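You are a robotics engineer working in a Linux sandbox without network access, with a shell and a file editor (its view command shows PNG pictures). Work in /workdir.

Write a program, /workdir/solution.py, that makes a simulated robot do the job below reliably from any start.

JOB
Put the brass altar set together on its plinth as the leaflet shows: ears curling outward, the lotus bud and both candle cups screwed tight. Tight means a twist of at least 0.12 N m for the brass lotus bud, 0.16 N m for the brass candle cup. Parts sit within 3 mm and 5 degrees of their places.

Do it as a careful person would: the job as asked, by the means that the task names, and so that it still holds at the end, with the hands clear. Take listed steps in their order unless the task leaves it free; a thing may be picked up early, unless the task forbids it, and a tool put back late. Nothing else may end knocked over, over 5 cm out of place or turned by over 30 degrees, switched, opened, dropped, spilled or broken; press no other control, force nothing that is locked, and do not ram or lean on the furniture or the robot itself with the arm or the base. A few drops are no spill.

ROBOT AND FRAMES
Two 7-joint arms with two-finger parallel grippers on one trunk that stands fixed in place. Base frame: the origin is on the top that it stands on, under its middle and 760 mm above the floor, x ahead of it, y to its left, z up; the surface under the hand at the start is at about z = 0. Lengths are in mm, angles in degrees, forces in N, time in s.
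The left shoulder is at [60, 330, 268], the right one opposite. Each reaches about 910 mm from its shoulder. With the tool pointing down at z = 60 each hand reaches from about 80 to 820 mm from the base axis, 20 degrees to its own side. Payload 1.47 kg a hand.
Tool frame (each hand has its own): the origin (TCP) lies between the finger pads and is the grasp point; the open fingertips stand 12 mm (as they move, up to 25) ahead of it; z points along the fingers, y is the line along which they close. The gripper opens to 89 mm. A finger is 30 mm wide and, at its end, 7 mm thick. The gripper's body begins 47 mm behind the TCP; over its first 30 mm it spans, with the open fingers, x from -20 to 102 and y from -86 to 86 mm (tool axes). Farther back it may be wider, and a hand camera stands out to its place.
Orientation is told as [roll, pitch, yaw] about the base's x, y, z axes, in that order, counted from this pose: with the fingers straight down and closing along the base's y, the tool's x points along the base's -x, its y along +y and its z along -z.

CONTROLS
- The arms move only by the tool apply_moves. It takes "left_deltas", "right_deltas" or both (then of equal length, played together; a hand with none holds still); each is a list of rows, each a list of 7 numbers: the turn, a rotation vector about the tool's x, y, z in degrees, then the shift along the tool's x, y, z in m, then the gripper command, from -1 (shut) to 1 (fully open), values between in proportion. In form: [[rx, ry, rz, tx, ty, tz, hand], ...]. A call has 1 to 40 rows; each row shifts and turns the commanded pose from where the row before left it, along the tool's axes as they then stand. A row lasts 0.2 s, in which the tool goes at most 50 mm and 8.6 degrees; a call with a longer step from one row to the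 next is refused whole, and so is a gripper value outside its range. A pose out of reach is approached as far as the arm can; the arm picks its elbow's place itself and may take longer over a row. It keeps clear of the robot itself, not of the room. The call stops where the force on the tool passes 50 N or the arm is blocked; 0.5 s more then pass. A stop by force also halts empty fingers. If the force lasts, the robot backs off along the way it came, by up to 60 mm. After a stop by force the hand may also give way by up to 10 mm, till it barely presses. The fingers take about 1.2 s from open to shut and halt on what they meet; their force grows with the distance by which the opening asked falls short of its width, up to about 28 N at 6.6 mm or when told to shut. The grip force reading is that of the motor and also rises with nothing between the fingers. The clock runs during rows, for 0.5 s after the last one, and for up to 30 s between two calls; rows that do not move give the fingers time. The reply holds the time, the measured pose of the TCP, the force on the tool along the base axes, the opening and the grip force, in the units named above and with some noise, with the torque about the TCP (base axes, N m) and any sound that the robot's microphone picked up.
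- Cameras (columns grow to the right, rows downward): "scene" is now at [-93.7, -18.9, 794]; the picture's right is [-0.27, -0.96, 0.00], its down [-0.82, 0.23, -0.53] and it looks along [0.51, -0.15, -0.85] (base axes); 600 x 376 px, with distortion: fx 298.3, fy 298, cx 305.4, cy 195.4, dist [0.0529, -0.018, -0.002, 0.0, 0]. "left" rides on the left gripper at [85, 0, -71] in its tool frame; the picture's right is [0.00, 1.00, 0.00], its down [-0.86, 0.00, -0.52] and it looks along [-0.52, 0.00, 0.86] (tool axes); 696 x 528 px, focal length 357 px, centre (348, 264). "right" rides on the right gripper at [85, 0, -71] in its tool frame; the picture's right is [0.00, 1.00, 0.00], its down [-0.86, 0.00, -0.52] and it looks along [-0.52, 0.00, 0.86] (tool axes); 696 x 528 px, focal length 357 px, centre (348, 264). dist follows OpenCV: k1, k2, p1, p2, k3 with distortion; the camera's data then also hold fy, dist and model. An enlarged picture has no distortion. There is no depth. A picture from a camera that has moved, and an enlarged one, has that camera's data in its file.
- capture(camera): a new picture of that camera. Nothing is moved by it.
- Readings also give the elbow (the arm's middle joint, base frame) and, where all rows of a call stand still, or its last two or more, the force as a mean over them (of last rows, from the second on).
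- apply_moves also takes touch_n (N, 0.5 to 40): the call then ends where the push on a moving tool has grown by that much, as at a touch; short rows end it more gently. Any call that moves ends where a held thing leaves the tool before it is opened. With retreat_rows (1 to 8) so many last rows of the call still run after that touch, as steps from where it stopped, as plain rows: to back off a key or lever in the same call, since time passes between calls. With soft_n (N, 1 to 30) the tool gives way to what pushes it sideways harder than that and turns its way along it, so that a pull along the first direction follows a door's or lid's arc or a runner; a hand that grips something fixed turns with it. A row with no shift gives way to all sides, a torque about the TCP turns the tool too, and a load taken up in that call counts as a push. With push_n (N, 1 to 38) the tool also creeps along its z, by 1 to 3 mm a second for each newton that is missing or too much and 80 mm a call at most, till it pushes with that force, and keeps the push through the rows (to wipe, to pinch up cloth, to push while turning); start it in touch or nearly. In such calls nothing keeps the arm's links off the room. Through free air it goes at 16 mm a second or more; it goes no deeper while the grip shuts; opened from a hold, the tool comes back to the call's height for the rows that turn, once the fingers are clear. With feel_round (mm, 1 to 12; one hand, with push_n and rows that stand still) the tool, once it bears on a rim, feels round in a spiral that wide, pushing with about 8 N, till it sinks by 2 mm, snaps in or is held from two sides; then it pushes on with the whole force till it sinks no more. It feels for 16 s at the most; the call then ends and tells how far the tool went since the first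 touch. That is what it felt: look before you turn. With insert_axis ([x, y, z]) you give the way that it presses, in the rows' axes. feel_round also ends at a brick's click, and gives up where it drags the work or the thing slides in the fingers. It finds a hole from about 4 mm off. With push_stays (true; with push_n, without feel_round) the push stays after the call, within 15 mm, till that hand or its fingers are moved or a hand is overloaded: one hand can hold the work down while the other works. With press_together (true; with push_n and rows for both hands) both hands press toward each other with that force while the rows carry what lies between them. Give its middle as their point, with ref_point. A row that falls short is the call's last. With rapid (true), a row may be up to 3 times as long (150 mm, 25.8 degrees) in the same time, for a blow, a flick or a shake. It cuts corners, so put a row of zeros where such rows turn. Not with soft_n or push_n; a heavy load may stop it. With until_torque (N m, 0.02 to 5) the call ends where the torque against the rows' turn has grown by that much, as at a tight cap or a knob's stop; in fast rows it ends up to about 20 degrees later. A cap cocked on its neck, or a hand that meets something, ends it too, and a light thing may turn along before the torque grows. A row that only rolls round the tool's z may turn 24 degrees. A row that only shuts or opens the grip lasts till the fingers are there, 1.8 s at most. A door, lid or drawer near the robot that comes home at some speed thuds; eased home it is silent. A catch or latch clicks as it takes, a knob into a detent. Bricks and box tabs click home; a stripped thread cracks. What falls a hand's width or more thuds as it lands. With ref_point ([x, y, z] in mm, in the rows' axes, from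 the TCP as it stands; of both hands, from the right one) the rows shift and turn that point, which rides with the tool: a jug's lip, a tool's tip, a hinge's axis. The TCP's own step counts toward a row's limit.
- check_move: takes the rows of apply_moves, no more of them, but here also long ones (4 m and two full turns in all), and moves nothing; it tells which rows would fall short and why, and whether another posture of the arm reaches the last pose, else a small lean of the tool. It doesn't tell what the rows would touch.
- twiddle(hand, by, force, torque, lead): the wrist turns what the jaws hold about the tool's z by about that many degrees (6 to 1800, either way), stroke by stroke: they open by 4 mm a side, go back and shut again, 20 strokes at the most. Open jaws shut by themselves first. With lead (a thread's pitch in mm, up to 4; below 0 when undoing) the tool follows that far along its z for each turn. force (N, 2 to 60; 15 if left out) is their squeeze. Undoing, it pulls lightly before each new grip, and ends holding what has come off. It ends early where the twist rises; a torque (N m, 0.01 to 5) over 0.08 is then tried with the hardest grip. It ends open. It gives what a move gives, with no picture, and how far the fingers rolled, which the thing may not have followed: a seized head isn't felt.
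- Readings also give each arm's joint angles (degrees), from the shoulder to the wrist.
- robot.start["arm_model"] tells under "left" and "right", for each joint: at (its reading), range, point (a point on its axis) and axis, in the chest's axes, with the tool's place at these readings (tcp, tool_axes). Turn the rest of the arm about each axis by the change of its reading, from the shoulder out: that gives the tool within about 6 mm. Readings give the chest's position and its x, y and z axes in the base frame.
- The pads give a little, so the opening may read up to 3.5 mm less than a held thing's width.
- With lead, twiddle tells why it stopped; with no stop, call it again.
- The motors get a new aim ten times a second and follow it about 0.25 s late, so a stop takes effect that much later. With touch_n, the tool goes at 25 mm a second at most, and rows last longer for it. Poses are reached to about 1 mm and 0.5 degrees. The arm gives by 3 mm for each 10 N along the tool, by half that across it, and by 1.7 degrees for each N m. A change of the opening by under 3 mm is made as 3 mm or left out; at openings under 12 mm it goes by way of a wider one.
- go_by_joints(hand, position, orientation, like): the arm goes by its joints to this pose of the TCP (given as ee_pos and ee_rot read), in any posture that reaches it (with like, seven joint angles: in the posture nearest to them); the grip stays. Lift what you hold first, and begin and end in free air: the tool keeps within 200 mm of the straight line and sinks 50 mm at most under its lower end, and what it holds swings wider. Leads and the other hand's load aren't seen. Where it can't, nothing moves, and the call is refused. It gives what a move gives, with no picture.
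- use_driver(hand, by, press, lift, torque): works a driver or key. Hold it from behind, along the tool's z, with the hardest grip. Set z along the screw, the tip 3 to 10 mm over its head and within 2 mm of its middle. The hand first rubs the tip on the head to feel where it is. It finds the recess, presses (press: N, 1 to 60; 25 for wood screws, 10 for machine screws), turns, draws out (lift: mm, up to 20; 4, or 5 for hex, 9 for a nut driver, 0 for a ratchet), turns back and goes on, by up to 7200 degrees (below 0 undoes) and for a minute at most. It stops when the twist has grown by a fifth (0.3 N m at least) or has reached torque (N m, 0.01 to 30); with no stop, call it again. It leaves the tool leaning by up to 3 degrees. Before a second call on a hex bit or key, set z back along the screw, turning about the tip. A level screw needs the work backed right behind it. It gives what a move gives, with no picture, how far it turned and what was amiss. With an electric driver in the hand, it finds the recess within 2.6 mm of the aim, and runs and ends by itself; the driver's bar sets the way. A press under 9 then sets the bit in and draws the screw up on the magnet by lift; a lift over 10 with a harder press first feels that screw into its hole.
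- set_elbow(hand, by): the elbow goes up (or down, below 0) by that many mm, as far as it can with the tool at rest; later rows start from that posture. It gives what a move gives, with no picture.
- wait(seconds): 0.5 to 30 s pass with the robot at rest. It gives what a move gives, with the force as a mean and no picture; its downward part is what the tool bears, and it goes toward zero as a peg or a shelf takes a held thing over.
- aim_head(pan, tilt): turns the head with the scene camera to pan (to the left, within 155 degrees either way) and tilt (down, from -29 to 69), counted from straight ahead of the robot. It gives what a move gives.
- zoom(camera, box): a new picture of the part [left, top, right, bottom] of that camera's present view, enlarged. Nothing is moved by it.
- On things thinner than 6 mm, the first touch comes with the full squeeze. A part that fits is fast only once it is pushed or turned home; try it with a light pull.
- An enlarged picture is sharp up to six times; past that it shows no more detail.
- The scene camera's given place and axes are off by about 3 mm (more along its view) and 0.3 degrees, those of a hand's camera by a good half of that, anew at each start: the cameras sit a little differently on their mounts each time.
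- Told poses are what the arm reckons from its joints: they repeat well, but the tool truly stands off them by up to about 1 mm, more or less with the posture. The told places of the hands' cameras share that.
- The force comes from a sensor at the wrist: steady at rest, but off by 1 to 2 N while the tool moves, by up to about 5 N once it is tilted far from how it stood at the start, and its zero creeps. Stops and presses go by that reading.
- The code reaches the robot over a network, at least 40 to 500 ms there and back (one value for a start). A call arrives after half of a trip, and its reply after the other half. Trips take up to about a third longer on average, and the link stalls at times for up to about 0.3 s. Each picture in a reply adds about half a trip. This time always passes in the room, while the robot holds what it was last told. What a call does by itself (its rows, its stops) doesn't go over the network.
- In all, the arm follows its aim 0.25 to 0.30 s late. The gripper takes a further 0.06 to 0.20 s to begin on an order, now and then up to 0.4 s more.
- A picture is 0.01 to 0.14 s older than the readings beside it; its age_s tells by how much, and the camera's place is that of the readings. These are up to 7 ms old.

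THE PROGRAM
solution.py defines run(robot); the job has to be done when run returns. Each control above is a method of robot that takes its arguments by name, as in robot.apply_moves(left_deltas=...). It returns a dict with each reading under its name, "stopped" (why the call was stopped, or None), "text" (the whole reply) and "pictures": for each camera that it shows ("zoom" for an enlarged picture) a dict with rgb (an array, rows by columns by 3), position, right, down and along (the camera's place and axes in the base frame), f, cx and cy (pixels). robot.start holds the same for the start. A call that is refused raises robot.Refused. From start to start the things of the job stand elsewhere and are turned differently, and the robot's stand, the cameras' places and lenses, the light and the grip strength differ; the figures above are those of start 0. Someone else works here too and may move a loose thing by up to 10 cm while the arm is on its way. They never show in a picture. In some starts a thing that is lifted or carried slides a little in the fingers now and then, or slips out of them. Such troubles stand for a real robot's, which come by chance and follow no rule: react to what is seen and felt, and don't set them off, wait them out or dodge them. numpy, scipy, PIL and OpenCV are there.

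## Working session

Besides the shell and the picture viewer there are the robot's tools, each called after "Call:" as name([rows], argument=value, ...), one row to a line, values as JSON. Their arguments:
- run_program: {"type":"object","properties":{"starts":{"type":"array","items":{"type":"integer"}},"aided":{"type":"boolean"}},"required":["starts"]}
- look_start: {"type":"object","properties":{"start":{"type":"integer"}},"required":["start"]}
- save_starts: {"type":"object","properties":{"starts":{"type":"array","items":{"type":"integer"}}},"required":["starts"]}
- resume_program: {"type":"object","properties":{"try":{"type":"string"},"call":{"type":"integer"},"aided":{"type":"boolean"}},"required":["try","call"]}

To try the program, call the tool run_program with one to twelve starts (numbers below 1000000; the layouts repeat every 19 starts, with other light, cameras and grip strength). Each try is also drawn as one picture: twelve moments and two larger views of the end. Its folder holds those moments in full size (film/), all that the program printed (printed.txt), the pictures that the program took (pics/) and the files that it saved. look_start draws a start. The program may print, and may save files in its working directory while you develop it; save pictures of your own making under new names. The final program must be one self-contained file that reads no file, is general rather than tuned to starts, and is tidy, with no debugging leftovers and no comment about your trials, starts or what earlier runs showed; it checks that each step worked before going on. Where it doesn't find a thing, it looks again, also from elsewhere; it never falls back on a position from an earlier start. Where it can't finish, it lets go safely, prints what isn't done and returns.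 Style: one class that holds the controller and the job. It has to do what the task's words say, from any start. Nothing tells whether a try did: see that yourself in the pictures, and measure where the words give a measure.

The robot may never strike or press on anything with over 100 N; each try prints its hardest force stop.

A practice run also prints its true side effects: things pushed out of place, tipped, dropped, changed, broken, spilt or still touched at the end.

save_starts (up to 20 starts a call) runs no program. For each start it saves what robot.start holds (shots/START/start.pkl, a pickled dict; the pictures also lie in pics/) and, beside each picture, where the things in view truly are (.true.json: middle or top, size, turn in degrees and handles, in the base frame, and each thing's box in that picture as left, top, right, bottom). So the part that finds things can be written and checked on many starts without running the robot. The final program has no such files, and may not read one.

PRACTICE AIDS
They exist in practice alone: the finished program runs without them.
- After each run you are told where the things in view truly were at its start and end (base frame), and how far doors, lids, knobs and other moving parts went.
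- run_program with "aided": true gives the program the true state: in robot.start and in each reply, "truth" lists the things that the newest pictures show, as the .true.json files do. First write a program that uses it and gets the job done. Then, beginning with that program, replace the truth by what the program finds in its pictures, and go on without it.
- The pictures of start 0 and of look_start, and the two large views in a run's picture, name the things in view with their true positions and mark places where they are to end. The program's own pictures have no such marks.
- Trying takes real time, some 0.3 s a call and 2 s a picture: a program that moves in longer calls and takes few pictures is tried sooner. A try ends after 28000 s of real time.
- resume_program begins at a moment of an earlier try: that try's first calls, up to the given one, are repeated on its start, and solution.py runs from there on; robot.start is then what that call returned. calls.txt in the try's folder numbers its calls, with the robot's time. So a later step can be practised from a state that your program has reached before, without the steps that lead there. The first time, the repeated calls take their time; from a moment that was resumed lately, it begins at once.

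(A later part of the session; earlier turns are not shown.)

```bash
cd /workdir && sed -n 1,520p src/p4_job.py
```

```text
# ---------------------------------------------------------------- the leaflet

def hold_of(band, width, tips, across=0, leans=(0, 66), cants=(0,)):
    """A way to hold a part: the height and width of a band of it, and the least height of the fingertips.

    The jaws may close across a lying part or along it, lean between two angles, and cant round the part's axis.
    """
    leans = [lean for lean in range(-66, 67, 6) if leans[0] <= abs(lean) <= leans[1]]
    return Record(band=band, width=width, tips=tips, across=across, leans=leans, cants=cants)


HOLDS = {'candlestick': hold_of(103.5, 24, 79), 'censer': hold_of(85, 58, 78.5), 'ear': hold_of(36, 6, 30),
         'lid': hold_of(11, 58, 8.5), 'bud': hold_of(18, 25, 10), 'pan': hold_of(10, 58, 3.5),
         'cup': hold_of(30, 26, 21)}
LYING_HOLDS = {**HOLDS, 'candlestick': hold_of(59.5, 30, 25), 'censer': hold_of(89, 58, 77.5),
               'ear': hold_of(38, 14, -20, leans=(30, 66)), 'pan': hold_of(6, 58, 0)}
SHIFTING_HOLDS = {'candlestick': [hold_of(59.5, 30, 25, leans=(0, 36), cants=(0, -25, 25))],
                  'censer': [],
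                  'bud': [HOLDS['bud'], hold_of(19.5, 39, 0, across=90)],
                  'cup': [HOLDS['cup'], hold_of(20, 40, 0, across=90)],
                  'ear': [hold_of(30, 14, -20, leans=(0, 0)), LYING_HOLDS['ear']]}

# The steps in their order: what each part sits on, its pose there, and how deep the two overlap.
SEATS = {name: Record(kind=name.split()[-1], host=host, pose=pose, depth=depth) for name, host, pose, depth in (
    ('first candlestick', 'plinth', shift(-120, 0, 25), 7),
    ('second candlestick', 'plinth', shift(120, 0, 25), 7),
    ('censer', 'plinth', shift(0, 0, 25), 7),
    ('first ear', 'censer', shift(56.6, 0, 49), 15),
    ('second ear', 'censer', turn(0, 0, 180) @ shift(56.6, 0, 49), 15),
    ('lid', 'censer', shift(0, 0, 86), 7),
    ('bud', 'lid', shift(0, 0, 34), 10.5),
    ('first pan', 'first candlestick', shift(0, 0, 105.8), 17),
    ('second pan', 'second candlestick', shift(0, 0, 105.8), 17),
    ('first cup', 'first candlestick', shift(0, 0, 110), 13),
    ('second cup', 'second candlestick', shift(0, 0, 110), 13))}

# The twist that counts as tight, and the length of thread that has to be screwed down.
THREADS = {'bud': Record(twist=0.12, length=6), 'cup': Record(twist=0.16, length=4.5)}

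EAR_SLOTS = shift(25.7, 0, 6), shift(-39.3, 0, 6)
FINGER_ROOM = 12
CRUISE = 330
ATTEMPTS = 14
DEAREST = 170


def symmetries(kind):
    """The turns that leave a thing looking the same."""
    count = 24 if kind in ROUND else 1 if kind == 'ear' else 2
    return [turn(0, 0, 360 * i / count) for i in range(count)]


def nearest_symmetric(thing, pose):
    """Of the poses in which a thing looks as it does, the one that is turned least from a pose."""
    return max((thing.pose @ spin for spin in symmetries(thing.kind)), key=lambda same: same[:3, 0] @ pose[:3, 0])


def top_grips(kind):
    """The grips that hold a standing part from straight above; a grip is the tool's pose in the part's frame."""
    hold = HOLDS[kind]
    at = 3 * (kind == 'ear'), 0, hold.tips + fingertip(hold.width)
    yaws = range(0, 360, 15 if kind in ROUND else 180)
    return [Record(grip=tool_pose(at, yaw), width=hold.width, cost=0) for yaw in yaws]


def leaning_grips(thing, level, hold, left):
    """Grips with which a loose part can be taken and set down at a tilt; each has the part's pose then, and a cost."""
    tilt, band, skin = tilt_of(thing.pose), moved(thing.pose, (0, 0, hold.band)), hand_shape(hold.width).skin
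    headings = [heading(thing.pose[:3, 2])] if 10 < tilt < 170 else range(0, 180 if left == tilt else 360, 20)
    offsets = np.linspace(-1, 1, 17) * np.clip(16 - 0.66 * (band[2] - level), 8, 14)
    for toward in headings:
        righting = turn(0, 0, toward) @ turn(0, left - tilt, 0) @ turn(0, 0, -toward) @ shift(*-band)
        righting = raised(righting, -moved(righting @ thing.pose, thing.shape.points)[:, 2].min())
        for yaw, lean, cant in product((toward, toward + 180), hold.leans, hold.cants):
            tool = thing.pose @ turn(0, 0, cant) @ inv(thing.pose) @ tool_pose(band, yaw + hold.across, lean)
            ends = [raised(tool, -level), righting @ tool]
            if ends[1][2, 2] > -0.38:
                continue
            cost = sum(3 * (1 - end[2, 2] ** 2) for end in ends) + abs(cant) / 3 + hold.across / 9
            if hold.width < np.ptp(thing.shape.points[:, 1]) - 2:  # the tips must also clear a wider belly
                ends.append(raised(inv(thing.pose) @ tool, 1.5 - hold.tips))
            depths = [(end[2, 3] + offsets * end[2, 0] - abs(end[2, :2]) @ (16, hold.width / 2 + 13) - 1.5)
                      / max(-end[2, 2], 0.1) for end in ends]
            depths = np.minimum(np.min(depths, 0) - abs(offsets) / 100, 14 - abs(offsets) / 10)
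            grip = shift(offsets[depths.argmax()], 0, depths.max() - fingertip(hold.width))
            deep_enough = depths.max() > min(2, band[2] - level - 6)
            if deep_enough and swept([end @ grip for end in ends[:2]], skin)[..., 2].min() > 1:
                yield Record(grip=inv(thing.pose) @ tool @ grip, width=hold.width, turned=righting @ thing.pose,
                             cost=cost + 40 / max(depths.max(), 4))


def righting_grips(thing, level, tilts=None):
    """Grips that stand a part up, or tip it so far that it falls onto its foot or its side; the best come first."""
    tilts = tilts or [0] + [left for left in (25, 45, 60, 75) if left < tilt_of(thing.pose) - 70]
    options = [option for left in tilts for option in leaning_grips(thing, level, LYING_HOLDS[thing.kind], left)]
    for option in options:
        option.cost += tilt_of(option.turned) / 2
    return sorted(options, key=lambda option: option.cost)


def shifting_grips(thing, level):
    """Grips that move a part as it stands or lies."""
    tilt = tilt_of(thing.pose)
    holds = [(HOLDS if tilt < 10 else LYING_HOLDS)[thing.kind]]
    if 10 < tilt < 170:
        holds = SHIFTING_HOLDS.get(thing.kind, holds)
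    return [option for hold in holds for option in leaning_grips(thing, level, hold, tilt)]


# ---------------------------------------------------------------- the controller

class AltarBuilder:
    """Controls both arms and does the job. A step that fails raises RuntimeError and is tried anew."""

    def __init__(self, robot):
        self.robot, self.state = robot, dict(robot.start)
        self.hands = [Record(name=name, arm=arm_of(robot.start['arm_model'][name], robot.start['chest position']),
                             lens=view_of(robot.start['pictures'][name], np.eye(4)), side=side, opening=88,
                             mounts=[], tone=None, correction=np.eye(4), calibrated=False)
                      for name, side in (('left', 1), ('right', -1))]
        self.hand = self.builder = self.hands[1]
        for hand, other in zip(self.hands, self.hands[::-1]):
            hand.posts = [(other.arm.points[0, :2], 112, 150, 700), (other.arm.points[0, :2], 60, 0, 150),
                          (hand.arm.points[0, :2], 60, 0, 330), ((0, 0), 42, 0, 95), ((0, 0), 16, 0, 900)]
        self.heights = np.zeros(CELLS, np.float32)
        self.things, self.built, self.begun, self.tight, self.fallen = [], {}, set(), set(), set()
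        self.held, self.trying, self.failures = None, None, []

    # ------------------------------------------------------------ moving

    def call(self, control, **arguments):
        reply = getattr(self.robot, control)(**arguments)
        self.state.update(reply)
        return reply

    def reading(self, name):
        return np.array(self.state[f'{self.hand.name}_{name}'])

    def tool(self):
        pose = shift(*self.reading('ee_pos'))
        pose[:3, :3] = Rotation.from_euler('xyz', self.reading('ee_rot'), degrees=True).as_matrix()
        return pose @ turn(0, 180, 0)

    def rows(self, poses, pace, sweep):
        """The rows that lead through poses, at most pace mm and sweep degrees each."""
        rows = []
        for last, pose in zip([self.tool(), *poses], poses):
            change = inv(last) @ pose
            count = int(max(norm(change[:3, 3]) / pace, norm(turn_of(change)) / sweep)) + 1
            spin, step = turn_of(change) / count, change[:3, 3] / count / 1000
            rows += [[*spin, *step @ turn(*i * spin)[:3, :3]] for i in range(count)]
        return rows

    def deltas(self, rows):
        grip = self.hand.opening / 44.5 - 1
        return {f'{self.hand.name}_deltas': [[*map(float, row), grip] for row in rows]}

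    def follow(self, poses, pace=45, sweep=8, **guard):
        """Moves the working hand through poses; tells whether a guard stopped it."""
        rows = self.rows(poses, pace, sweep) + [[0] * 6]
        for first in range(0, len(rows), 40):
            stopped = self.call('apply_moves', **self.deltas(rows[first:first + 40]), **guard)['stopped']
            if self.held and ('left the tool' in str(stopped) or self.reading('opening') < self.held.width - 3.5):
                self.note_slip()
            if stopped and not guard:
                raise RuntimeError(stopped)
            if stopped:
                return True
        return False

    def note_slip(self):
        """Finds whether a part that slipped is gone or only cocked in the fingers, and ends the step."""
        self.call('apply_moves', **self.deltas([[0] * 6] * 6))
        kind, self.held.width, self.trying = self.held.thing.kind, round(float(self.reading('opening'))), None
        if self.held.width < 3:
            self.held = None
        self.fallen.add(kind)
        raise RuntimeError(f'the {kind} slipped {"in" if self.held else "out of"} the fingers')

    def creep(self, goal, force=4):
        """Moves slowly to a pose; tells whether the hand touched something on the way."""
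        return self.follow([goal], pace=5, sweep=3, touch_n=force)

    def settle(self, goal):
        """Creeps to a pose and corrects the place of the held part or the fingertips; tells whether it touched."""
        point = self.held.local[:3, 3] if self.held else (0, 0, 20)
        touched = self.creep(goal)
        for _ in range(4):
            miss = moved(goal, point) - moved(self.tool(), point)
            if touched or norm(miss * (1, 1, 0.3 if self.held else 1.5)) < (0.35 if self.held else 0.9):
                break
            touched = self.creep(shift(*miss * 0.55) @ self.tool())
        return touched

    def open_to(self, opening):
        self.hand.opening = min(opening, 88)
        self.follow([])

    def jump(self, goal):
        """Goes to a high pose by the joints, which also brings the elbow up."""
        orientation = Rotation.from_matrix((goal @ turn(0, 180, 0))[:3, :3]).as_euler('xyz', degrees=True)
        (posture,), _ = solve(self.hand.arm, [goal])
        stopped = self.call('go_by_joints', hand=self.hand.name, position=goal[:3, 3].tolist(),
                            orientation=orientation.tolist(), like=posture.tolist())['stopped']
        if stopped:
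            raise RuntimeError(stopped)

    def around_shoulder(self, azimuth, radius, z):
        return moved(shift(*self.hand.arm.points[0, :2], z) @ turn(0, 0, azimuth), (radius, 0, 0))

    def hub(self, pose):
        """A high pose in easy reach and clear of the head's post, near a pose and facing as it does."""
        out, side = (pose[:3, 3] - self.hand.arm.points[0])[:2], self.hand.side
        roll = np.clip((heading(pose[:3, 1]) - 90 - heading(out)) % 360, 25, 335)
        azimuth = side * max(side * heading(out), -72)
        return tool_pose(self.around_shoulder(azimuth, np.clip(norm(out), 280, 520), CRUISE), azimuth + roll)

    def outer_points(self):
        """The skin of the working hand and of what it holds, in the tool frame, with room for that to sag."""
        skin = hand_shape(round(float(self.reading('opening')))).skin
        if not self.held:
            return skin
        load, up = moved(self.held.local, self.held.thing.shape.points[::3]), self.tool()[2, :3]
        arms, sag = load - (0, 0, 15), 12
        if tilt_of(self.tool() @ self.held.local) > 30:  # a lying part may swing down between the pads
            sag += norm(arms, axis=1).max() + (arms @ up).min()
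        return np.vstack([skin, load, load - sag * up])

    def standing(self):
        return [thing for thing in self.things if not (self.held and thing is self.held.thing)]

    def beside(self, thing):
        return [other for other in self.standing() if other is not thing]

    def loose(self):
        return [thing for thing in self.standing() if not any(thing is other for other in self.built.values())]

    def maps(self, without=None):
        return relief(self.heights, self.beside(without))

    def headroom(self, poses):
        """How far each pose has to rise to clear everything, and any loose thing that was moved under it.

        A tall thing is passed closely rather than overflown, as a part should not fall from high up.
        """
        points = swept(poses, self.outer_points())
        tallest = max([30] + [moved(thing.pose, thing.shape.points)[:, 2].max() for thing in self.loose()])
        _, close, _, wide = np.maximum(intrusion(self.maps(), points), tallest - points[..., 2].min(1))
        return np.where(wide > close + (170 if self.held else np.inf), close, wide) + 10

    def cruise(self, goal):
        """Rises, swings over everything as the joints would, and comes down to a pose as far as is clear."""
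        goal = raised(goal, max(self.headroom([goal])[0], 0))
        pace = 25 if self.held else 45
        for _ in range(3):
            path = swing(self.hand.arm, self.reading('joint angles'), self.tool(), goal)
            heights = path[:, 2, 3]
            needed = np.minimum(ndimage.maximum_filter1d(heights + self.headroom(path), 3), CRUISE + 90)
            if self.held:  # a part is carried no higher than it has to be
                heights[:] = np.maximum(np.minimum(heights, heights[0]), np.maximum.accumulate(needed))
            else:
                heights[:] = np.maximum(heights, needed.max())
            if heights[0] > self.tool()[2, 3] + 3:
                self.follow(path[:1], pace)
            if heights[0] < self.tool()[2, 3] + 12:
                self.follow([*path[1:], goal], pace)
            if norm((self.tool() - goal)[:3, 3]) < 12 and norm(turn_of(inv(goal) @ self.tool())) < 5:
                return
            open_space = self.around_shoulder(0, 420, self.tool()[2, 3] + 60)
            self.creep(shift(*50 * unit(open_space - self.tool()[:3, 3])) @ self.tool())
        raise RuntimeError('the arm fell short of a pose')

    def travel(self, goal):
        """Goes over a pose; an empty hand first takes up a good posture, unless the way is short and easy."""
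        far = norm((goal - self.tool())[:2, 3]) > 130
        if not self.held and (far or abs(self.reading('joint angles')[2]) > 40):
            self.cruise(self.hub(self.tool()))
            with suppress(self.robot.Refused):
                self.jump(self.hub(goal))
        self.cruise(goal)

    def approach(self, goal):
        """Goes over a pose and creeps straight down to it; tells whether the hand touched something."""
        self.cruise(goal)
        over = raised(goal, (self.tool() - goal)[2, 3])
        if norm((over - self.tool())[:3, 3]) > 2:
            self.follow([over])
        return self.creep(goal, 4 if self.held else 5)

    def park(self):
        """Swings the working arm aside and stretches it, feeling its way, so that its elbow is out of the way too."""
        if self.tool()[2, 3] < CRUISE - 10:
            self.cruise(self.hub(self.tool()))
        azimuth = 60 * self.hand.side
        near, far = (tool_pose(self.around_shoulder(azimuth, radius, 420), azimuth + 180) for radius in (430, 560))
        self.jump(near)
        if self.creep(far, 6):
            self.follow([near])

    def by_rank(self):
        """The hand that builds, then the one that only fetches."""
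        return sorted(self.hands, key=lambda hand: hand is not self.builder)

    def use(self, hand):
        """Makes a hand the working one, with the other out of its way."""
        if hand is not self.hand:
            self.park()
            self.hand = hand
        if not hand.calibrated:
            self.calibrate([])

    # ------------------------------------------------------------ seeing

    def look(self, at=None, half=0):
        """A view of the working hand's camera; enlarged to half mm round a point, if one is given."""
        hand, tool = self.hand, self.tool()
        if at is None:
            picture = self.robot.capture(camera=hand.name)['pictures'][hand.name]
        else:
            hand.lens.pose = tool @ twist(np.mean(hand.mounts, 0))
            size = np.array(hand.lens.rgb.shape[1::-1])
            reach = size * np.clip(half * hand.lens.f / norm(at - hand.lens.pose[:3, 3]) / size[1], 1 / 12, 0.499)
            middle = np.clip(project(hand.lens, at), reach, size - reach)
            box = np.clip(np.r_[middle - reach, middle + reach], 0, np.r_[size, size])
            picture = self.robot.zoom(camera=hand.name, box=box.tolist())['pictures']['zoom']
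        view = view_of(picture, hand.correction)
        mount = inv(tool) @ view.told
        hand.mounts.append(np.r_[mount[:3, 3], turn_of(mount)])
        view.hand, view.tone, view.tool = hand, hand.tone, view.told @ inv(twist(np.mean(hand.mounts, 0)))
        view.blinds = [Record(shape=hand_shape(round(float(self.reading('opening')))).fingers, pose=view.tool)]
        view.held = [thing_of(self.held.thing.kind, view.tool @ self.held.local)] if self.held else []
        view.blind = silhouette(view, view.blinds + view.held, 8)
        view.blind[-30:] = True
        return view

    def sweep(self, hand, stations):
        """Views from high poses round a hand's shoulder, each given by azimuth, radius and lean."""
        self.hand, views = hand, []
        for azimuth, radius, lean in stations:
            azimuth *= hand.side
            with suppress(self.robot.Refused):
                self.jump(tool_pose(self.around_shoulder(azimuth, radius, 420), azimuth + 180, lean))
                views.append(self.look())
                views[-1].blind |= chain_mask(views[-1], [
                    arm_chain(other.arm, self.state[f'{other.name}_joint angles']) for other in self.hands])
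        for view in views:
            view.tone = hand.tone = hand.tone or table_tone(views[:6])
            view.materials = materials(view, hand.tone)
        return views

    def calibrate(self, views):
        """Finds the true place of the working hand's camera by turning the hand over the plinth."""
        hand, at = self.hand, middle_of(self.built['plinth'])
        views = [view for view in views if view.hand is hand]
        facing = heading(at - hand.arm.points[0]) + 180
        self.jump(self.hub(tool_pose(at, facing)))
        for z, roll in (270, -110), (270, 0), (270, 110), (160, 110), (160, 0), (160, -110):
            self.cruise(tool_pose((*at[:2], z), facing + roll))
            views.append(self.look(at + (0, 0, 16), 75))
        plinth = thing_of('plinth', self.built['plinth'].pose)
        for view in views:
            view.blinds = view.blinds + [thing for thing in self.things if thing.kind != 'plinth']
        hand.correction, hand.calibrated = fit_camera(views, [plinth]), True
        self.move_thing(self.built['plinth'], plinth.pose)

    def level_at(self, at):
        """The height of what a loose thing at a place rests on."""
        for thing in self.things:
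            if thing.shape.material != 'brass':
                x, y, z = thing.shape.points.max(0)
                if (abs(moved(inv(thing.pose), (*at[:2], 0))[:2]) < (x, y)).all():
                    return z
        return 0

    def add(self, kind, pose, host=None):
        thing = thing_of(kind, pose)
        thing.host, thing.sure = host, host is not None or len(look_alikes(kind)) == 1
        thing.shifted = thing.askew = False
        self.things.append(thing)
        return thing

    def move_thing(self, thing, pose):
        """Notes a thing's new pose; what sits on it goes along."""
        for other in self.things:
            if other.host is thing:
                self.move_thing(other, pose @ inv(thing.pose) @ other.pose)
        thing.pose = pose

    def survey(self, attempt):
        """Looks the table over from above, from other places at each attempt, and finds all things anew."""
        builder, helper = self.by_rank()
        for self.hand in helper, builder:
            self.hand.opening = 88
            self.follow([raised(self.tool(), max(CRUISE + 70 - self.tool()[2, 3], 0))])
        self.park()
        first, last, radius = ((75, -30, 430), (60, -30, 400), (80, 75, 480))[attempt % 3]
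        side_views = self.sweep(helper, [(azimuth, 430, -25) for azimuth in range(-70, last, 35)])
        self.park()
        views = self.sweep(builder, [(azimuth, radius, -25) for azimuth in range(first, -81, -30)]
                           + [(azimuth, radius - 70, 0) for azimuth in range(first - 135, first, 60)])
        self.find_things(side_views + views)
        self.heights = carve(side_views[:2] + views, self.things)
        for at, radius, *_ in builder.posts[1:]:
            cv2.circle(self.heights, cell_of(at).astype(int).tolist(), int((radius + 45) / CELL), 0, -1)
        if not builder.calibrated:
            self.calibrate(views)
        if not self.begun:
            places = np.array([middle_of(thing) for thing in self.things])
            self.builder = min(self.hands, key=lambda hand: norm(places - hand.arm.points[0], axis=1).max())

    def wanted(self):
        return [seat.kind for name, seat in SEATS.items() if name not in self.built]

    def missing(self):
        """The wanted kinds for which no loose thing of their look is known."""
        kinds = sorted(self.wanted(), key=lambda kind: kind in self.fallen)
        for thing in self.loose():
            alike = [kind for kind in kinds if kind in look_alikes(thing.kind)]
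            if alike:
                kinds.remove(alike[0])
        return kinds

    def find_things(self, views):
        """Finds the plinth, what is already built on it, the block with the ears, and the loose parts."""
        found = detect(views, [], ['plinth'])
        if not found:
            raise RuntimeError('the plinth is not in sight')
        for hand in self.by_rank():
            own, plinth = [view for view in views if view.hand is hand], thing_of('plinth', found[0].pose)
            if own:
                fit_camera(own, [plinth])
            if hand is self.builder:
                found[0].pose = plinth.pose
            for view in own:
                view.pose = found[0].pose @ inv(plinth.pose) @ view.pose
        before, self.things = self.built, []
        pose = nearest_symmetric(found[0], before.get('plinth', found[0]).pose)
        self.built = {'plinth': self.add('plinth', pose)}
        for name, seat in SEATS.items():
            if name in before and seat.host in self.built:
                thing = thing_of(seat.kind, pose @ inv(before['plinth'].pose) @ before[name].pose)
                share = support(views, thing, self.things)
                if share is None or share > 0.3:
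                    self.built[name] = self.add(seat.kind, thing.pose, self.built[seat.host])
        self.tight &= set(self.built)
        for block in detect(views, self.things, ['block']):
            block = self.add('block', block.pose)
            ears = [thing_of('ear', block.pose @ flip @ slot) for flip in symmetries('block') for slot in EAR_SLOTS]
            shares = np.array([support(views, ear, []) or 0 for ear in ears])
            for i in shares.argmax(), shares.argmax() ^ 1:
                if shares[i] > 0.3 and 'ear' in self.missing():
                    self.add('ear', ears[i].pose, block)
        for least in 0.55, 0.3:  # polished brass may mirror the table over much of a small part
            for thing in detect(views, self.things, self.missing(), least, self.level_at):
                self.add(thing.kind, thing.pose)
            for kind in sorted(self.fallen.intersection(self.missing())):
                self.find_askew(views, kind)

    def find_askew(self, views, kind):
        """Seeks a fallen part that leans on a known thing; its pose is found only roughly."""
        near = relief(0, self.things)[-1] > 0
        for thing in detect(views, self.things, [kind], 0.25, lambda at: 0 if under(near, at) else None, leaning_rests):
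            self.add(thing.kind, thing.pose).askew = True

    def measure(self, thing, views, enough=0.55, keep=True):
        """Fits a standing thing to close views; tells whether it was where it should be."""
        if thing.host or thing.kind not in HOLDS:
            spread = 4, 4, 0.02 if thing.host else 0.5, 0.1, 0.1, 0.01 if thing.kind in ROUND else 3
            result = Record(kind=thing.kind, **vars(fit(thing, views, self.beside(thing), spread)))
        else:
            result = identify(views, thing, self.beside(thing), self.level_at(middle_of(thing)), self.wanted())
        if result.match >= enough and keep:
            thing.kind, thing.shape, thing.sure = result.kind, SHAPES[result.kind], True
            self.move_thing(thing, result.pose)
        return result.match >= enough

    def fit_held(self, trust=0.25):
        """Looks how the held part lies in the fingers; a part that slides also swings toward its heavy side."""
        thing = thing_of(self.held.thing.kind, self.tool() @ self.held.local)
        view = self.look(middle_of(thing), thing.shape.radius + 16)
        (thing,), view.held, pads = view.held, [], view.tool @ shift(0, 0, 15)
        lever = (middle_of(thing) - pads[:3, 3]) @ np.cross(pads[:3, 1], (0, 0, 1))
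        by_edges = lies_flat(self.held.thing)  # an ear that is held so can swing, but has no room to slide
        swings = by_edges or thing.kind == 'candlestick'
        spread = 0.15 if thing.kind == 'ear' else 1, 0.5, 0.1, 0.05, 1.5 if swings else 0.1, 0.2
        results = [fit(thing, [view], self.standing(), spread, pads, (3, 2, 1, 1))]
        for drop in () if by_edges else range(-3, 33, 5):
            slid = thing_of(thing.kind, raised(pads @ turn(0, 0.03 * drop * lever, 0) @ inv(pads) @ thing.pose, -drop))
            spread = 0.05 + abs(pads[2, 0]), 0.5, 2, 0.1, 0.3, 0.2
            results.append(fit(slid, [view], self.standing(), spread, pads, (5, 3, 2, 1, 1)))
        best = max(results, key=lambda result: result.match + result.ends + trust * (result is results[0]))
        if best.match > 0.55 and best.count >= 25:
            self.held.local = inv(view.tool) @ best.pose

    def lookout(self, at, facing, ahead=0, gap=55, lean=0):
        """The best pose from which the working hand looks down on a point, about toward one of the headings."""
        choices = list(product(range(0, 360, 15), (0, 30), (-60, -30, 0, 30, 60), (0, 110)))
        yaws, leans, offsets, rise = np.transpose(choices)
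        points = self.outer_points()
        poses = np.array([tool_pose(at, *choice[:2]) @ shift(-choice[2], 0, -gap - points[:, 2].max())
                          for choice in choices])
        rise = np.maximum(self.headroom(poses), rise)
        poses[:, 2, 3] += rise
        costs = (self.effort(self.hand, poses, points, self.maps())
                 + rise / 20 + abs(offsets - ahead) / 10 + abs(leans - lean) / 4
                 + np.min([abs((yaws - yaw + 180) % 360 - 180) for yaw in facing], 0) / 12)
        if np.isinf(costs.min()):
            raise RuntimeError('a place cannot be looked at from close by')
        return poses[costs.argmin()]

    def search(self, thing):
        """Looks from high up for a thing that was moved."""
        across = heading(thing.pose[:3, 1] * np.sign(thing.pose[:3, 1] @ (self.hand.arm.points[0] - middle_of(thing))))
        self.cruise(self.hub(tool_pose(middle_of(thing), across)))
        view = self.look()
        view.materials = materials(view, self.hand.tone)
        around = np.zeros(view.blind.shape, np.uint8)
        fill(around, project(view, middle_of(thing) + ring(thing.shape.radius + 130, 0)))
```

```bash
cd /workdir && sed -n 520,995p src/p4_job.py
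```

```text
        fill(around, project(view, middle_of(thing) + ring(thing.shape.radius + 130, 0)))
        view.blind |= around == 0
        found = detect([view], self.beside(thing), [thing.kind])
        if not found:
            raise RuntimeError(f'the {thing.kind} is not where it was')
        thing.kind, thing.shape, thing.sure = found[0].kind, found[0].shape, len(look_alikes(thing.kind)) == 1
        self.move_thing(thing, found[0].pose if thing.kind in HOLDS else nearest_symmetric(found[0], thing.pose))

    def examine(self, thing, at=None, facing=None):
        """Measures a thing from close above a point of it, following it if it was moved; gives the view."""
        at = np.r_[thing.shape.middle[:2], thing.shape.points[:, 2].max()] if at is None else at
        for _ in range(3):
            point = moved(thing.pose, at) if tilt_of(thing.pose) < 10 else middle_of(thing)
            if thing.kind == 'ear' and thing.host:
                facing = heading(thing.pose[:3, 1]), heading(-thing.pose[:3, 1])
            flat = thing.kind == 'plinth'
            self.trying = self.lookout(point, facing or [heading(self.hand.arm.points[0] - point)], 60 * flat)
            self.travel(self.trying)
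            view = self.look(point, 85) if flat else self.look(middle_of(thing), thing.shape.radius * 0.8 + 14)
            if self.measure(thing, [view]):
                return view
            self.failures.append(self.trying)
            base = thing
            while base.host:
                base = base.host
            self.search(base)
        raise RuntimeError(f'the {thing.kind} cannot be made out')

    # ------------------------------------------------------------ planning

    def effort(self, hand, poses, points, maps):
        """The cost of tool poses: strain, crowding, and nearness to poses that failed before."""
        poses = np.asarray(poses)
        costs = strain(hand.arm, poses)
        fine = np.isfinite(costs)
        if fine.any():
            costs[fine] += crowding(maps, hand.posts, swept(poses[fine], points))
        for failed in self.failures:
            costs += 8 * (norm((poses - failed)[:, :3] * (1, 1, 1, 0.015), axis=(1, 2)) < 0.7)
        return costs

    def plan(self, thing, options, goals):
        """The cheapest hand, grip and goal for a thing; goals gives an option's poses for it and their costs."""
        maps = self.maps(thing)
        best = Record(cost=DEAREST)
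        for hand, width in product(self.by_rank(), sorted({option.width for option in options})):
            skin = np.vstack([hand_shape(width + room).skin for room in (0, FINGER_ROOM)])
            alike = [option for option in options if option.width == width]
            taking = self.effort(hand, [thing.pose @ option.grip for option in alike], skin, maps)
            taking += 40 * (hand is not self.builder)
            costs = np.where(taking < 110, taking, np.inf) + [option.cost for option in alike]
            for i in np.argsort(costs)[:24]:
                if costs[i] < best.cost:
                    poses, extra = goals(alike[i])
                    totals = costs[i] + extra + self.effort(hand, poses @ alike[i].grip, skin, maps)
                    if totals.min() < best.cost:
                        best = Record(cost=totals.min(), hand=hand, grip=alike[i].grip, width=width,
                                      goal=poses[totals.argmin()], awkward=taking[i] > 36)
        return best if best.cost < DEAREST else None

    def plan_seating(self, thing, seat, options):
        """Plans to take a part straight to its seat."""
        places = np.array([self.built[seat.host].pose @ seat.pose @ spin for spin in symmetries(thing.kind)])
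        return self.plan(thing, options, lambda _: (places, norm(turn_of(inv(thing.pose) @ places), axis=1) / 200))

    def free_places(self, thing, maps):
        """Frames on free spots of the table in easy reach, and their costs for a thing."""
        shoulder = shift(*self.builder.arm.points[0, :2], 0)
        spots = np.array([moved(shoulder @ turn(0, 0, azimuth), (radius, 0, 0))
                          for azimuth in range(-70, 71, 5) for radius in range(290, 561, 30)])
        room = under(ndimage.distance_transform_edt(maps[0] == 0), spots) * CELL
        costs = norm(spots - middle_of(thing), axis=1) / 80 + np.maximum(thing.shape.radius + 50 - room, 0) / 3
        chosen = []
        for i in np.argsort(costs):
            if len(chosen) < 10 and all(norm(spots[i] - spots[j]) > 65 for j in chosen):
                chosen.append(i)
        costs[room < thing.shape.radius + 10] = np.inf
        places = np.array([shift(*spots[i]) @ turn(0, 0, yaw) for i in chosen for yaw in range(0, 360, 20)])
        return places, np.repeat(costs[chosen], 18) + norm(turn_of(places), axis=1) / 100

    def plan_standing(self, thing, options):
        """Plans to stand a part on a free spot."""
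        places, extra = self.free_places(thing, self.maps(thing))
        return self.plan(thing, options, lambda option: (places @ option.turned, extra))

    def plan_shifting(self, thing, wished=(), least=0):
        """Plans to move a part some least way to a free spot, turned so that one of the wished grips suits it there."""
        maps, level = self.maps(thing), self.level_at(middle_of(thing))
        places, extra = self.free_places(thing, maps)
        poses = places @ shift(*-middle_of(thing)[:2], -level) @ thing.pose
        extra[norm(places[:, :2, 3] - middle_of(thing)[:2], axis=1) < least] = np.inf
        then = [self.effort(self.builder, poses @ option.grip, hand_shape(option.width + FINGER_ROOM).skin, maps)
                for option in wished]
        extra += np.min(then + [np.full(len(poses), 60)], 0) * bool(wished)
        return self.plan(thing, shifting_grips(thing, level), lambda _: (poses, extra))

    def next_grips(self, thing, seat):
        """The grips for the next move of a part, and whether that leads to its seat or only stands it up."""
        if tilt_of(thing.pose) < 10:
            return top_grips(thing.kind), True
        level = self.level_at(middle_of(thing))
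        if thing.kind != 'ear':
            return righting_grips(thing, level), False
        # An ear cannot stand, so a leaning hand seats it; on its other face, it lets the hand lean the other way.
        options = righting_grips(thing, level)
        costs = self.effort(self.builder, [self.built[seat.host].pose @ seat.pose @ option.grip for option in options],
                            hand_shape(LYING_HOLDS['ear'].width + FINGER_ROOM).skin, self.maps(thing))
        if costs.min() > 100:
            return righting_grips(thing, level, [-14]), False
        return [option for option, cost in zip(options, costs) if cost < costs.min() + 25], True

    def plan_next(self, thing, seat):
        """The next move of a part, and whether it leads to its seat; an awkward part is shifted first."""
        options, to_seat = self.next_grips(thing, seat)
        direct = self.plan_seating(thing, seat, options) if to_seat else self.plan_standing(thing, options)
        if direct and (thing.shifted or not direct.awkward) or thing.host:
            return direct, to_seat
        lying = tilt_of(thing.pose) > 10
        shifting = self.plan_shifting(thing, options[:3] if lying else ())
        if not shifting or direct and lying and shifting.awkward:
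            return direct, to_seat
        thing.shifted = True
        return shifting, False

    def blockers(self, thing):
        """The loose parts round a thing that can be moved away, nearest first."""
        def gap(other):
            return norm(middle_of(other) - middle_of(thing)) - other.shape.radius - thing.shape.radius

        parts = [other for other in self.beside(thing) if other.kind in HOLDS and not (other.host or other.shifted)]
        return sorted((other for other in parts if gap(other) < 50), key=gap)

    # ------------------------------------------------------------ handling

    def reach_for(self, thing, plan, view):
        """Brings the open fingers round a thing, and looks once more that it is between them."""
        self.open_to(plan.width + FINGER_ROOM)
        if self.approach(raised(thing.pose @ plan.grip, 6)):
            return False
        near = self.look(middle_of(thing), thing.shape.radius * 0.8 + 10)
        spread = np.minimum(resting_spread(thing), (2, 2, 0.3, 0.1, 0.1, 2))
        close = fit(thing, [near], self.beside(thing), spread, reaches=(3, 2, 1))
        if close.match < 0.45 and close.count > 15:
            return False
        if not lies_flat(thing):
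            thing.pose = fit(thing, [view, near], self.beside(thing), spread, reaches=(2, 1, 1)).pose
            return not self.settle(thing.pose @ plan.grip)
        thing.pose = close.pose
        if not self.settle(raised(thing.pose @ plan.grip, 3)):  # a flat thing is taken right at the table top
            self.creep(raised(self.tool(), -9), 3)
        self.follow([raised(self.tool(), 0.7)])
        return (self.tool() - thing.pose @ plan.grip)[2, 3] < 2

    def grip(self, thing, width):
        self.open_to(0)
        if abs(self.reading('opening') - width) > 3:
            raise RuntimeError(f'the fingers missed the {thing.kind}')

    def pick(self, thing, plan):
        self.grip(thing, plan.width)
        local = inv(self.tool()) @ thing.pose
        local[1, 3] -= moved(local, plan.grip[:3, 3])[1]
        self.held = Record(thing=thing, local=local, width=plan.width, weight=0, slot=thing.host and thing.pose)
        thing.host = None
        self.follow([raised(self.tool(), 22)], pace=4)

    def set_down(self, goal):
        """Lowers the held part to a pose in which it rests, and lets go of it."""
        thing, width = self.held.thing, self.held.width
        self.cruise(goal @ inv(self.held.local))
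        self.fit_held()
        pose = goal @ inv(self.held.local)
        if not (self.approach(raised(pose, 20)) or self.creep(raised(pose, -20), 3)):
            raise RuntimeError(f'the {thing.kind} did not meet the table')
        thing.pose, self.held = goal, None
        self.open_to(width + FINGER_ROOM)

    def hover(self, seat, plan, doubtful):
        """Brings the held part just over its seat, measuring both; gives the part's place on its host."""
        thing, host = self.held.thing, self.built[seat.host]
        entry = seat.pose[:3, 3] + (0, 0, seat.depth)
        across = heading(self.built['plinth'].pose[:3, 1])
        facing = [heading((plan.goal @ plan.grip)[:3, 1]) - 90] if seat.host == 'plinth' else [across, across + 180]
        places = np.array([seat.pose @ spin for spin in symmetries(thing.kind)])
        for attempt in range(4):
            view = self.examine(host, entry, facing)
            self.fit_held(0.03 if doubtful or attempt else 0.25)
            poses = host.pose @ places @ inv(self.held.local)
            costs = self.effort(self.hand, poses, hand_shape(plan.width + FINGER_ROOM).skin, self.maps())
            best = np.argmin(costs + norm(turn_of(inv(self.tool()) @ poses), axis=1) / 60)
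            self.trying, self.held.weight = poses[best], -self.reading('wrist_force')[2]
            if costs[best] > 120:
                raise RuntimeError(f'the seat of the {thing.kind} is out of reach')
            touched = self.approach(raised(poses[best], seat.depth + 12))
            near = self.look(moved(host.pose, entry if seat.host == 'plinth' else (entry + host.shape.middle) / 2), 75)
            if not touched and self.measure(host, [near], 0.4, False) and self.measure(host, [view, near]):
                return places[best]
            self.withdraw(12)
        raise RuntimeError(f'the {thing.kind} cannot be brought over its seat')

    def withdraw(self, by):
        """Lifts the held part slowly; a part that takes its host along is set back and let straighten itself."""
        start = self.tool()
        for lift in 3, 6, 6 + by:
            self.follow([raised(start, lift)], pace=2)
            if -self.reading('wrist_force')[2] > self.held.weight + 1.3:
                self.follow([start], pace=1.5)
                kind, width, self.held = self.held.thing.kind, self.held.width, None
                self.open_to(width + FINGER_ROOM)
                raise RuntimeError(f'the {kind} was wedged in its seat')

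    def insert(self, name, plan):
        """Puts the held part into its seat, feeling for it if need be, and checks by touch that it is down."""
        seat, thing = SEATS[name], self.held.thing
        host, rest = self.built[seat.host], THREADS[thing.kind].length if thing.kind in THREADS else 0
        entered, down = rest + 0.6 * (seat.depth - rest), rest + max(2, (seat.depth - rest) / 3)

        def height():
            return (self.tool() @ self.held.local - host.pose @ seat.pose)[2, 3]

        def press(force):
            return self.follow([raised(self.tool(), min(rest - height(), 0) - 6)], pace=1.5, touch_n=force)

        for attempt in range(5):
            place = self.hover(seat, plan, attempt > 0)
            touched = self.settle(raised(host.pose @ place @ inv(self.held.local), seat.depth + 3)) or press(3.5)
            if attempt and entered < height() < seat.depth + 3:
                self.call('apply_moves', **self.deltas([[0] * 6] * 3), push_n=5, feel_round=1 + attempt,
                          insert_axis=(-self.tool()[2, :3]).tolist())
            if rest + 0.8 < height() < entered:
                touched = press(7)
            if touched and height() < down:
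                self.built[name], thing.host, thing.pose, self.held = thing, host, host.pose @ place, None
                return
            self.withdraw(max(seat.depth - height(), 2))
        raise RuntimeError(f'the {thing.kind} does not go into its seat')

    def stroke(self, thing, final):
        """Turns a part on its stud, pressing it down so that its base cannot spin; gives the twist it took."""
        width = HOLDS[thing.kind].width
        back = -140 - self.reading('joint angles')[6] * self.hand.arm.roll_sign
        self.follow([self.tool() @ turn(0, 0, back * share) for share in (1 / 3, 2 / 3, 1)], sweep=23)
        grips = [thing.pose @ option.grip for option in top_grips(thing.kind)]
        if self.settle(max(grips, key=lambda grip: grip[:3, 0] @ self.tool()[:3, 0])):
            raise RuntimeError(f'the {thing.kind} is not where it was')
        self.grip(thing, width)
        height, zero, twists = self.tool()[2, 3], self.reading('wrist_torque')[2], []
        for push in range(9, 20) if final else [7]:
            rows = [[0, 0, 2, 0, 0, 0]] * 5 if final else [[0] * 6] + [[0, 0, 23, 0, 0, 0]] * 12
            self.call('apply_moves', **self.deltas(rows), push_n=push)
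            twists.append(self.reading('wrist_torque')[2] - zero)
            if self.tool()[2, 3] < height - 4:  # the fingers slide down the part
                break
        self.call('apply_moves', **self.deltas([[0] * 6] * 4), push_n=1)
        self.open_to(width + FINGER_ROOM)
        return np.mean(sorted(twists)[-3:])

    def screw(self, name):
        """Runs a part down its thread till it resists, then tightens it with a growing push."""
        thing, twist_felt = self.built[name], 0
        for _ in range(18):
            final = twist_felt > 0.045
            twist_felt = self.stroke(thing, final)
            if final and twist_felt >= THREADS[thing.kind].twist + 0.04:
                self.tight.add(name)
                return
        raise RuntimeError(f'the {name} does not get tight')

    # ------------------------------------------------------------ the job

    def failures_at(self, thing):
        return sum(norm(pose[:2, 3] - middle_of(thing)[:2]) < 30 for pose in self.failures)

    def choose(self, kind):
        """The loose thing that most likely is a part of this kind, and gave the least trouble."""
        found = [thing for thing in self.loose()
                 if thing.kind == kind or thing.kind in look_alikes(kind) and not thing.sure]
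        if not found:
            raise RuntimeError(f'no {kind} is in sight')
        return min(found, key=lambda thing: (thing.askew, thing.kind != kind, self.failures_at(thing), not thing.sure))

    def take(self, thing, plan, view):
        """Picks a thing up as planned; tells whether it was still there."""
        self.trying = thing.pose @ plan.grip
        if plan.hand is not self.hand:
            self.use(plan.hand)
            self.travel(self.trying)
        if not self.reach_for(thing, plan, view):
            self.failures.append(self.trying)
            return False
        self.pick(thing, plan)
        self.trying = plan.goal @ plan.grip
        return True

    def plan_drag(self, thing):
        """The hand and pose that press on a part with shut fingertips, and the pull toward the open."""
        maps, level = self.maps(thing), self.level_at(middle_of(thing))
        pulls = ring(35, 0)
        ways = np.linspace(0, pulls, 7, axis=1)[:, 1:, None] + moved(thing.pose, thing.shape.points)
        gaps = [norm(ways[..., :2] - at, axis=-1) - radius for at, radius, *_ in self.hand.posts[1:]]
        gaps.append(under(ndimage.distance_transform_edt(maps[0] <= level + 1), ways) * CELL)
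        pull = shift(*pulls[np.log(np.maximum(np.min(gaps, 0), 0.2)).sum((1, 2)).argmax()])
        spots = [(*moved(thing.pose, (0, 0, share * thing.shape.middle[2]))[:2], level + 7) for share in (1, 0.8, 1.2)]
        stances = (0, 0), (0, -9), (0, 9), (25, -14), (-25, 14)
        poses = np.array([tool_pose(spot, yaw, lean) @ shift(offset, 0, -fingertip(0))
                          for (lean, offset), spot, yaw in product(stances, spots, range(0, 360, 15))])
        for hand in self.by_rank():
            costs = sum(self.effort(hand, ends, hand_shape(0).skin, maps) for ends in (poses, pull @ poses))
            if costs.min() < DEAREST:
                return Record(hand=hand, pose=poses[np.argmin(costs + 40 * (1 + poses[:, 2, 2]))], pull=pull)
        return None

    def drag(self, thing):
        """Draws a part out into the open under the shut fingertips; tells whether that could be done."""
        plan = self.plan_drag(thing)
        if not plan:
            return False
        self.use(plan.hand)
        self.travel(plan.pose)
        self.open_to(0)
        self.failures.append(plan.pose)  # a second try presses elsewhere
        height = np.ptp(moved(thing.pose, thing.shape.points)[:, 2])
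        if self.approach(raised(plan.pose, -6)) and (self.tool() - plan.pose)[2, 3] < height:
            self.call('apply_moves', **self.deltas(self.rows([plan.pull @ self.tool()], 3, 1)), push_n=4,
                      insert_axis=(-self.tool()[2, :3]).tolist())
            thing.pose, thing.askew = plan.pull @ thing.pose, False
        self.follow([raised(self.tool(), 25)], pace=5)
        self.open_to(40)
        return True

    def make_room(self, thing):
        """Frees a part that cannot be gripped, by moving a neighbour or the part itself."""
        for other in self.blockers(thing):
            view, other.shifted = self.examine(other), True
            plan = self.plan_shifting(other, least=100)
            if plan and self.take(other, plan, view):
                self.set_down(plan.goal)
                return
        if tilt_of(thing.pose) < 10 or not self.drag(thing):
            self.failures.append(shift(*middle_of(thing)))
            raise RuntimeError(f'the {thing.kind} cannot be gripped where it lies')

    def mount(self, name):
        """Brings a part to its seat, first standing it up within reach if need be."""
        seat = SEATS[name]
        for _ in range(10):
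            thing = self.choose(seat.kind)
            if thing.askew or thing.kind in self.fallen and tilt_of(thing.pose) > 10 and self.failures_at(thing) > 2:
                self.drag(thing)
            self.use(self.builder)
            view = self.examine(thing)
            if thing.kind != seat.kind:
                continue
            plan, to_seat = self.plan_next(thing, seat)
            if not plan:
                self.make_room(thing)
            elif self.take(thing, plan, view):
                if to_seat:
                    self.begun.add(name)
                    self.insert(name, plan)
                    self.open_to(plan.width + FINGER_ROOM)
                    return
                self.set_down(plan.goal)
        raise RuntimeError(f'the {seat.kind} does not stay where it can be taken')

    def look_at_seat(self, name):
        """Looks whether a part that was lost on its way has fallen into its seat."""
        seat = SEATS[name]
        host = self.built[seat.host]
        self.use(self.builder)
        thing = self.add(seat.kind, host.pose @ seat.pose, host)
        across = heading(self.built['plinth'].pose[:3, 1])
        self.travel(self.lookout(middle_of(thing), [across, across + 180], gap=90, lean=30))
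        view = self.look(middle_of(thing), thing.shape.radius + 15)
        if fit(thing, [view], self.beside(thing), (1, 1, 4 if seat.kind in THREADS else 1, 0.5, 0.5, 0.5)).match > 0.6:
            self.built[name] = thing
        else:
            self.things = self.beside(thing)

    def return_to(self, name):
        """Brings the fingers round a part that is in its seat."""
        thing, seat = self.built[name], SEATS[name]
        self.use(self.builder)
        self.examine(self.built['plinth'], moved(inv(self.built['plinth'].pose), middle_of(thing)) * (1, 1, 0.3))
        plan = self.plan_seating(thing, seat, top_grips(thing.kind))
        if not plan or plan.hand is not self.hand:
            raise RuntimeError(f'the {name} is out of reach')
        self.open_to(plan.width + FINGER_ROOM)
        if self.approach(raised(thing.pose @ plan.grip, 4)):
            raise RuntimeError(f'the {name} is not where it was')

    def step(self, name):
        """Does one step of the leaflet, or what is left of it."""
        screwed = SEATS[name].kind in THREADS
        if name in self.begun and name not in self.built:
            self.begun.remove(name)
            self.look_at_seat(name)
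        if name not in self.built:
            self.mount(name)
        elif screwed:
            self.return_to(name)
        if screwed:
            self.screw(name)
        self.trying = None

    def inspect(self):
        """Looks at the finished set from both sides; gives the parts that are not in their places."""
        plinth, views, faults = self.built['plinth'], [], []
        self.open_to(88)
        for side in (1, -1):
            at = moved(plinth.pose, (0, 0, 110))
            self.travel(self.lookout(at, [heading(side * plinth.pose[:3, 1])], 30, 190, 30))
            views.append(self.look(at, 145))
        seen = {'plinth': fit(plinth, views, self.beside(plinth), (3, 3, 1, 0.1, 0.1, 1)).pose}
        for name, seat in SEATS.items():
            thing = self.built[name]
            result = fit(thing, views, self.beside(thing), (3, 3, 3, 0.3, 0.3, 0.01 if thing.kind in ROUND else 1))
            seen[name] = result.pose
            miss = moved(seen[name] - seen[seat.host] @ seat.pose, thing.shape.middle)
            if result.match < 0.35 or abs(miss).max() > 4:  # 3 mm are allowed, and the cameras err by 1
                faults.append(name)
        return faults

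    def put_aside(self):
        """Puts an ear back into its slot, or sets a part down on a free spot, the way up that it is held."""
        if self.held.slot is not None:
            self.set_down(self.held.slot)
            return
        thing, maps = self.held.thing, self.maps()
        thing.pose = self.tool() @ self.held.local
        places, costs = self.free_places(thing, maps)
        goals = places @ resting(thing.kind, turn_of(thing.pose), 0, (0, 0, 0))
        self.set_down(goals[np.argmin(costs + self.effort(self.hand, goals @ inv(self.held.local),
                                                          hand_shape(self.held.width + FINGER_ROOM).skin, maps))])

    def let_go(self):
        """Sets down what the working hand still holds, opens it and lifts it clear."""
        with suppress(RuntimeError, self.robot.Refused):
            if self.held:
                self.put_aside()
        with suppress(RuntimeError, self.robot.Refused):
            if self.held:
                self.creep(raised(self.tool(), -self.tool()[2, 3]))
        self.held = None
        with suppress(RuntimeError, self.robot.Refused):
            if self.hand.opening == 0:
                self.open_to(float(self.reading('opening')) + FINGER_ROOM)
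            self.cruise(self.hub(self.tool()))

    def unfinished(self):
        return [name for name, seat in SEATS.items()
                if name not in self.built or seat.kind in THREADS and name not in self.tight]

    def run(self):
        faults = []
        for attempt in range(ATTEMPTS):
            try:
                self.survey(attempt)
                for name in self.unfinished():
                    self.step(name)
                earlier, faults = faults, self.inspect()
                if faults in ([], earlier):
                    break
            except (RuntimeError, self.robot.Refused) as trouble:
                print(f'Trouble: {trouble}.')
                if self.trying is not None:
                    self.failures.append(self.trying)
                self.let_go()
        with suppress(RuntimeError, self.robot.Refused):
            self.park()
        left = self.unfinished() or faults
        print(f'Not done: {", ".join(left)}.' if left else 'The altar set is put together.')


def run(robot):
    AltarBuilder(robot).run()
```

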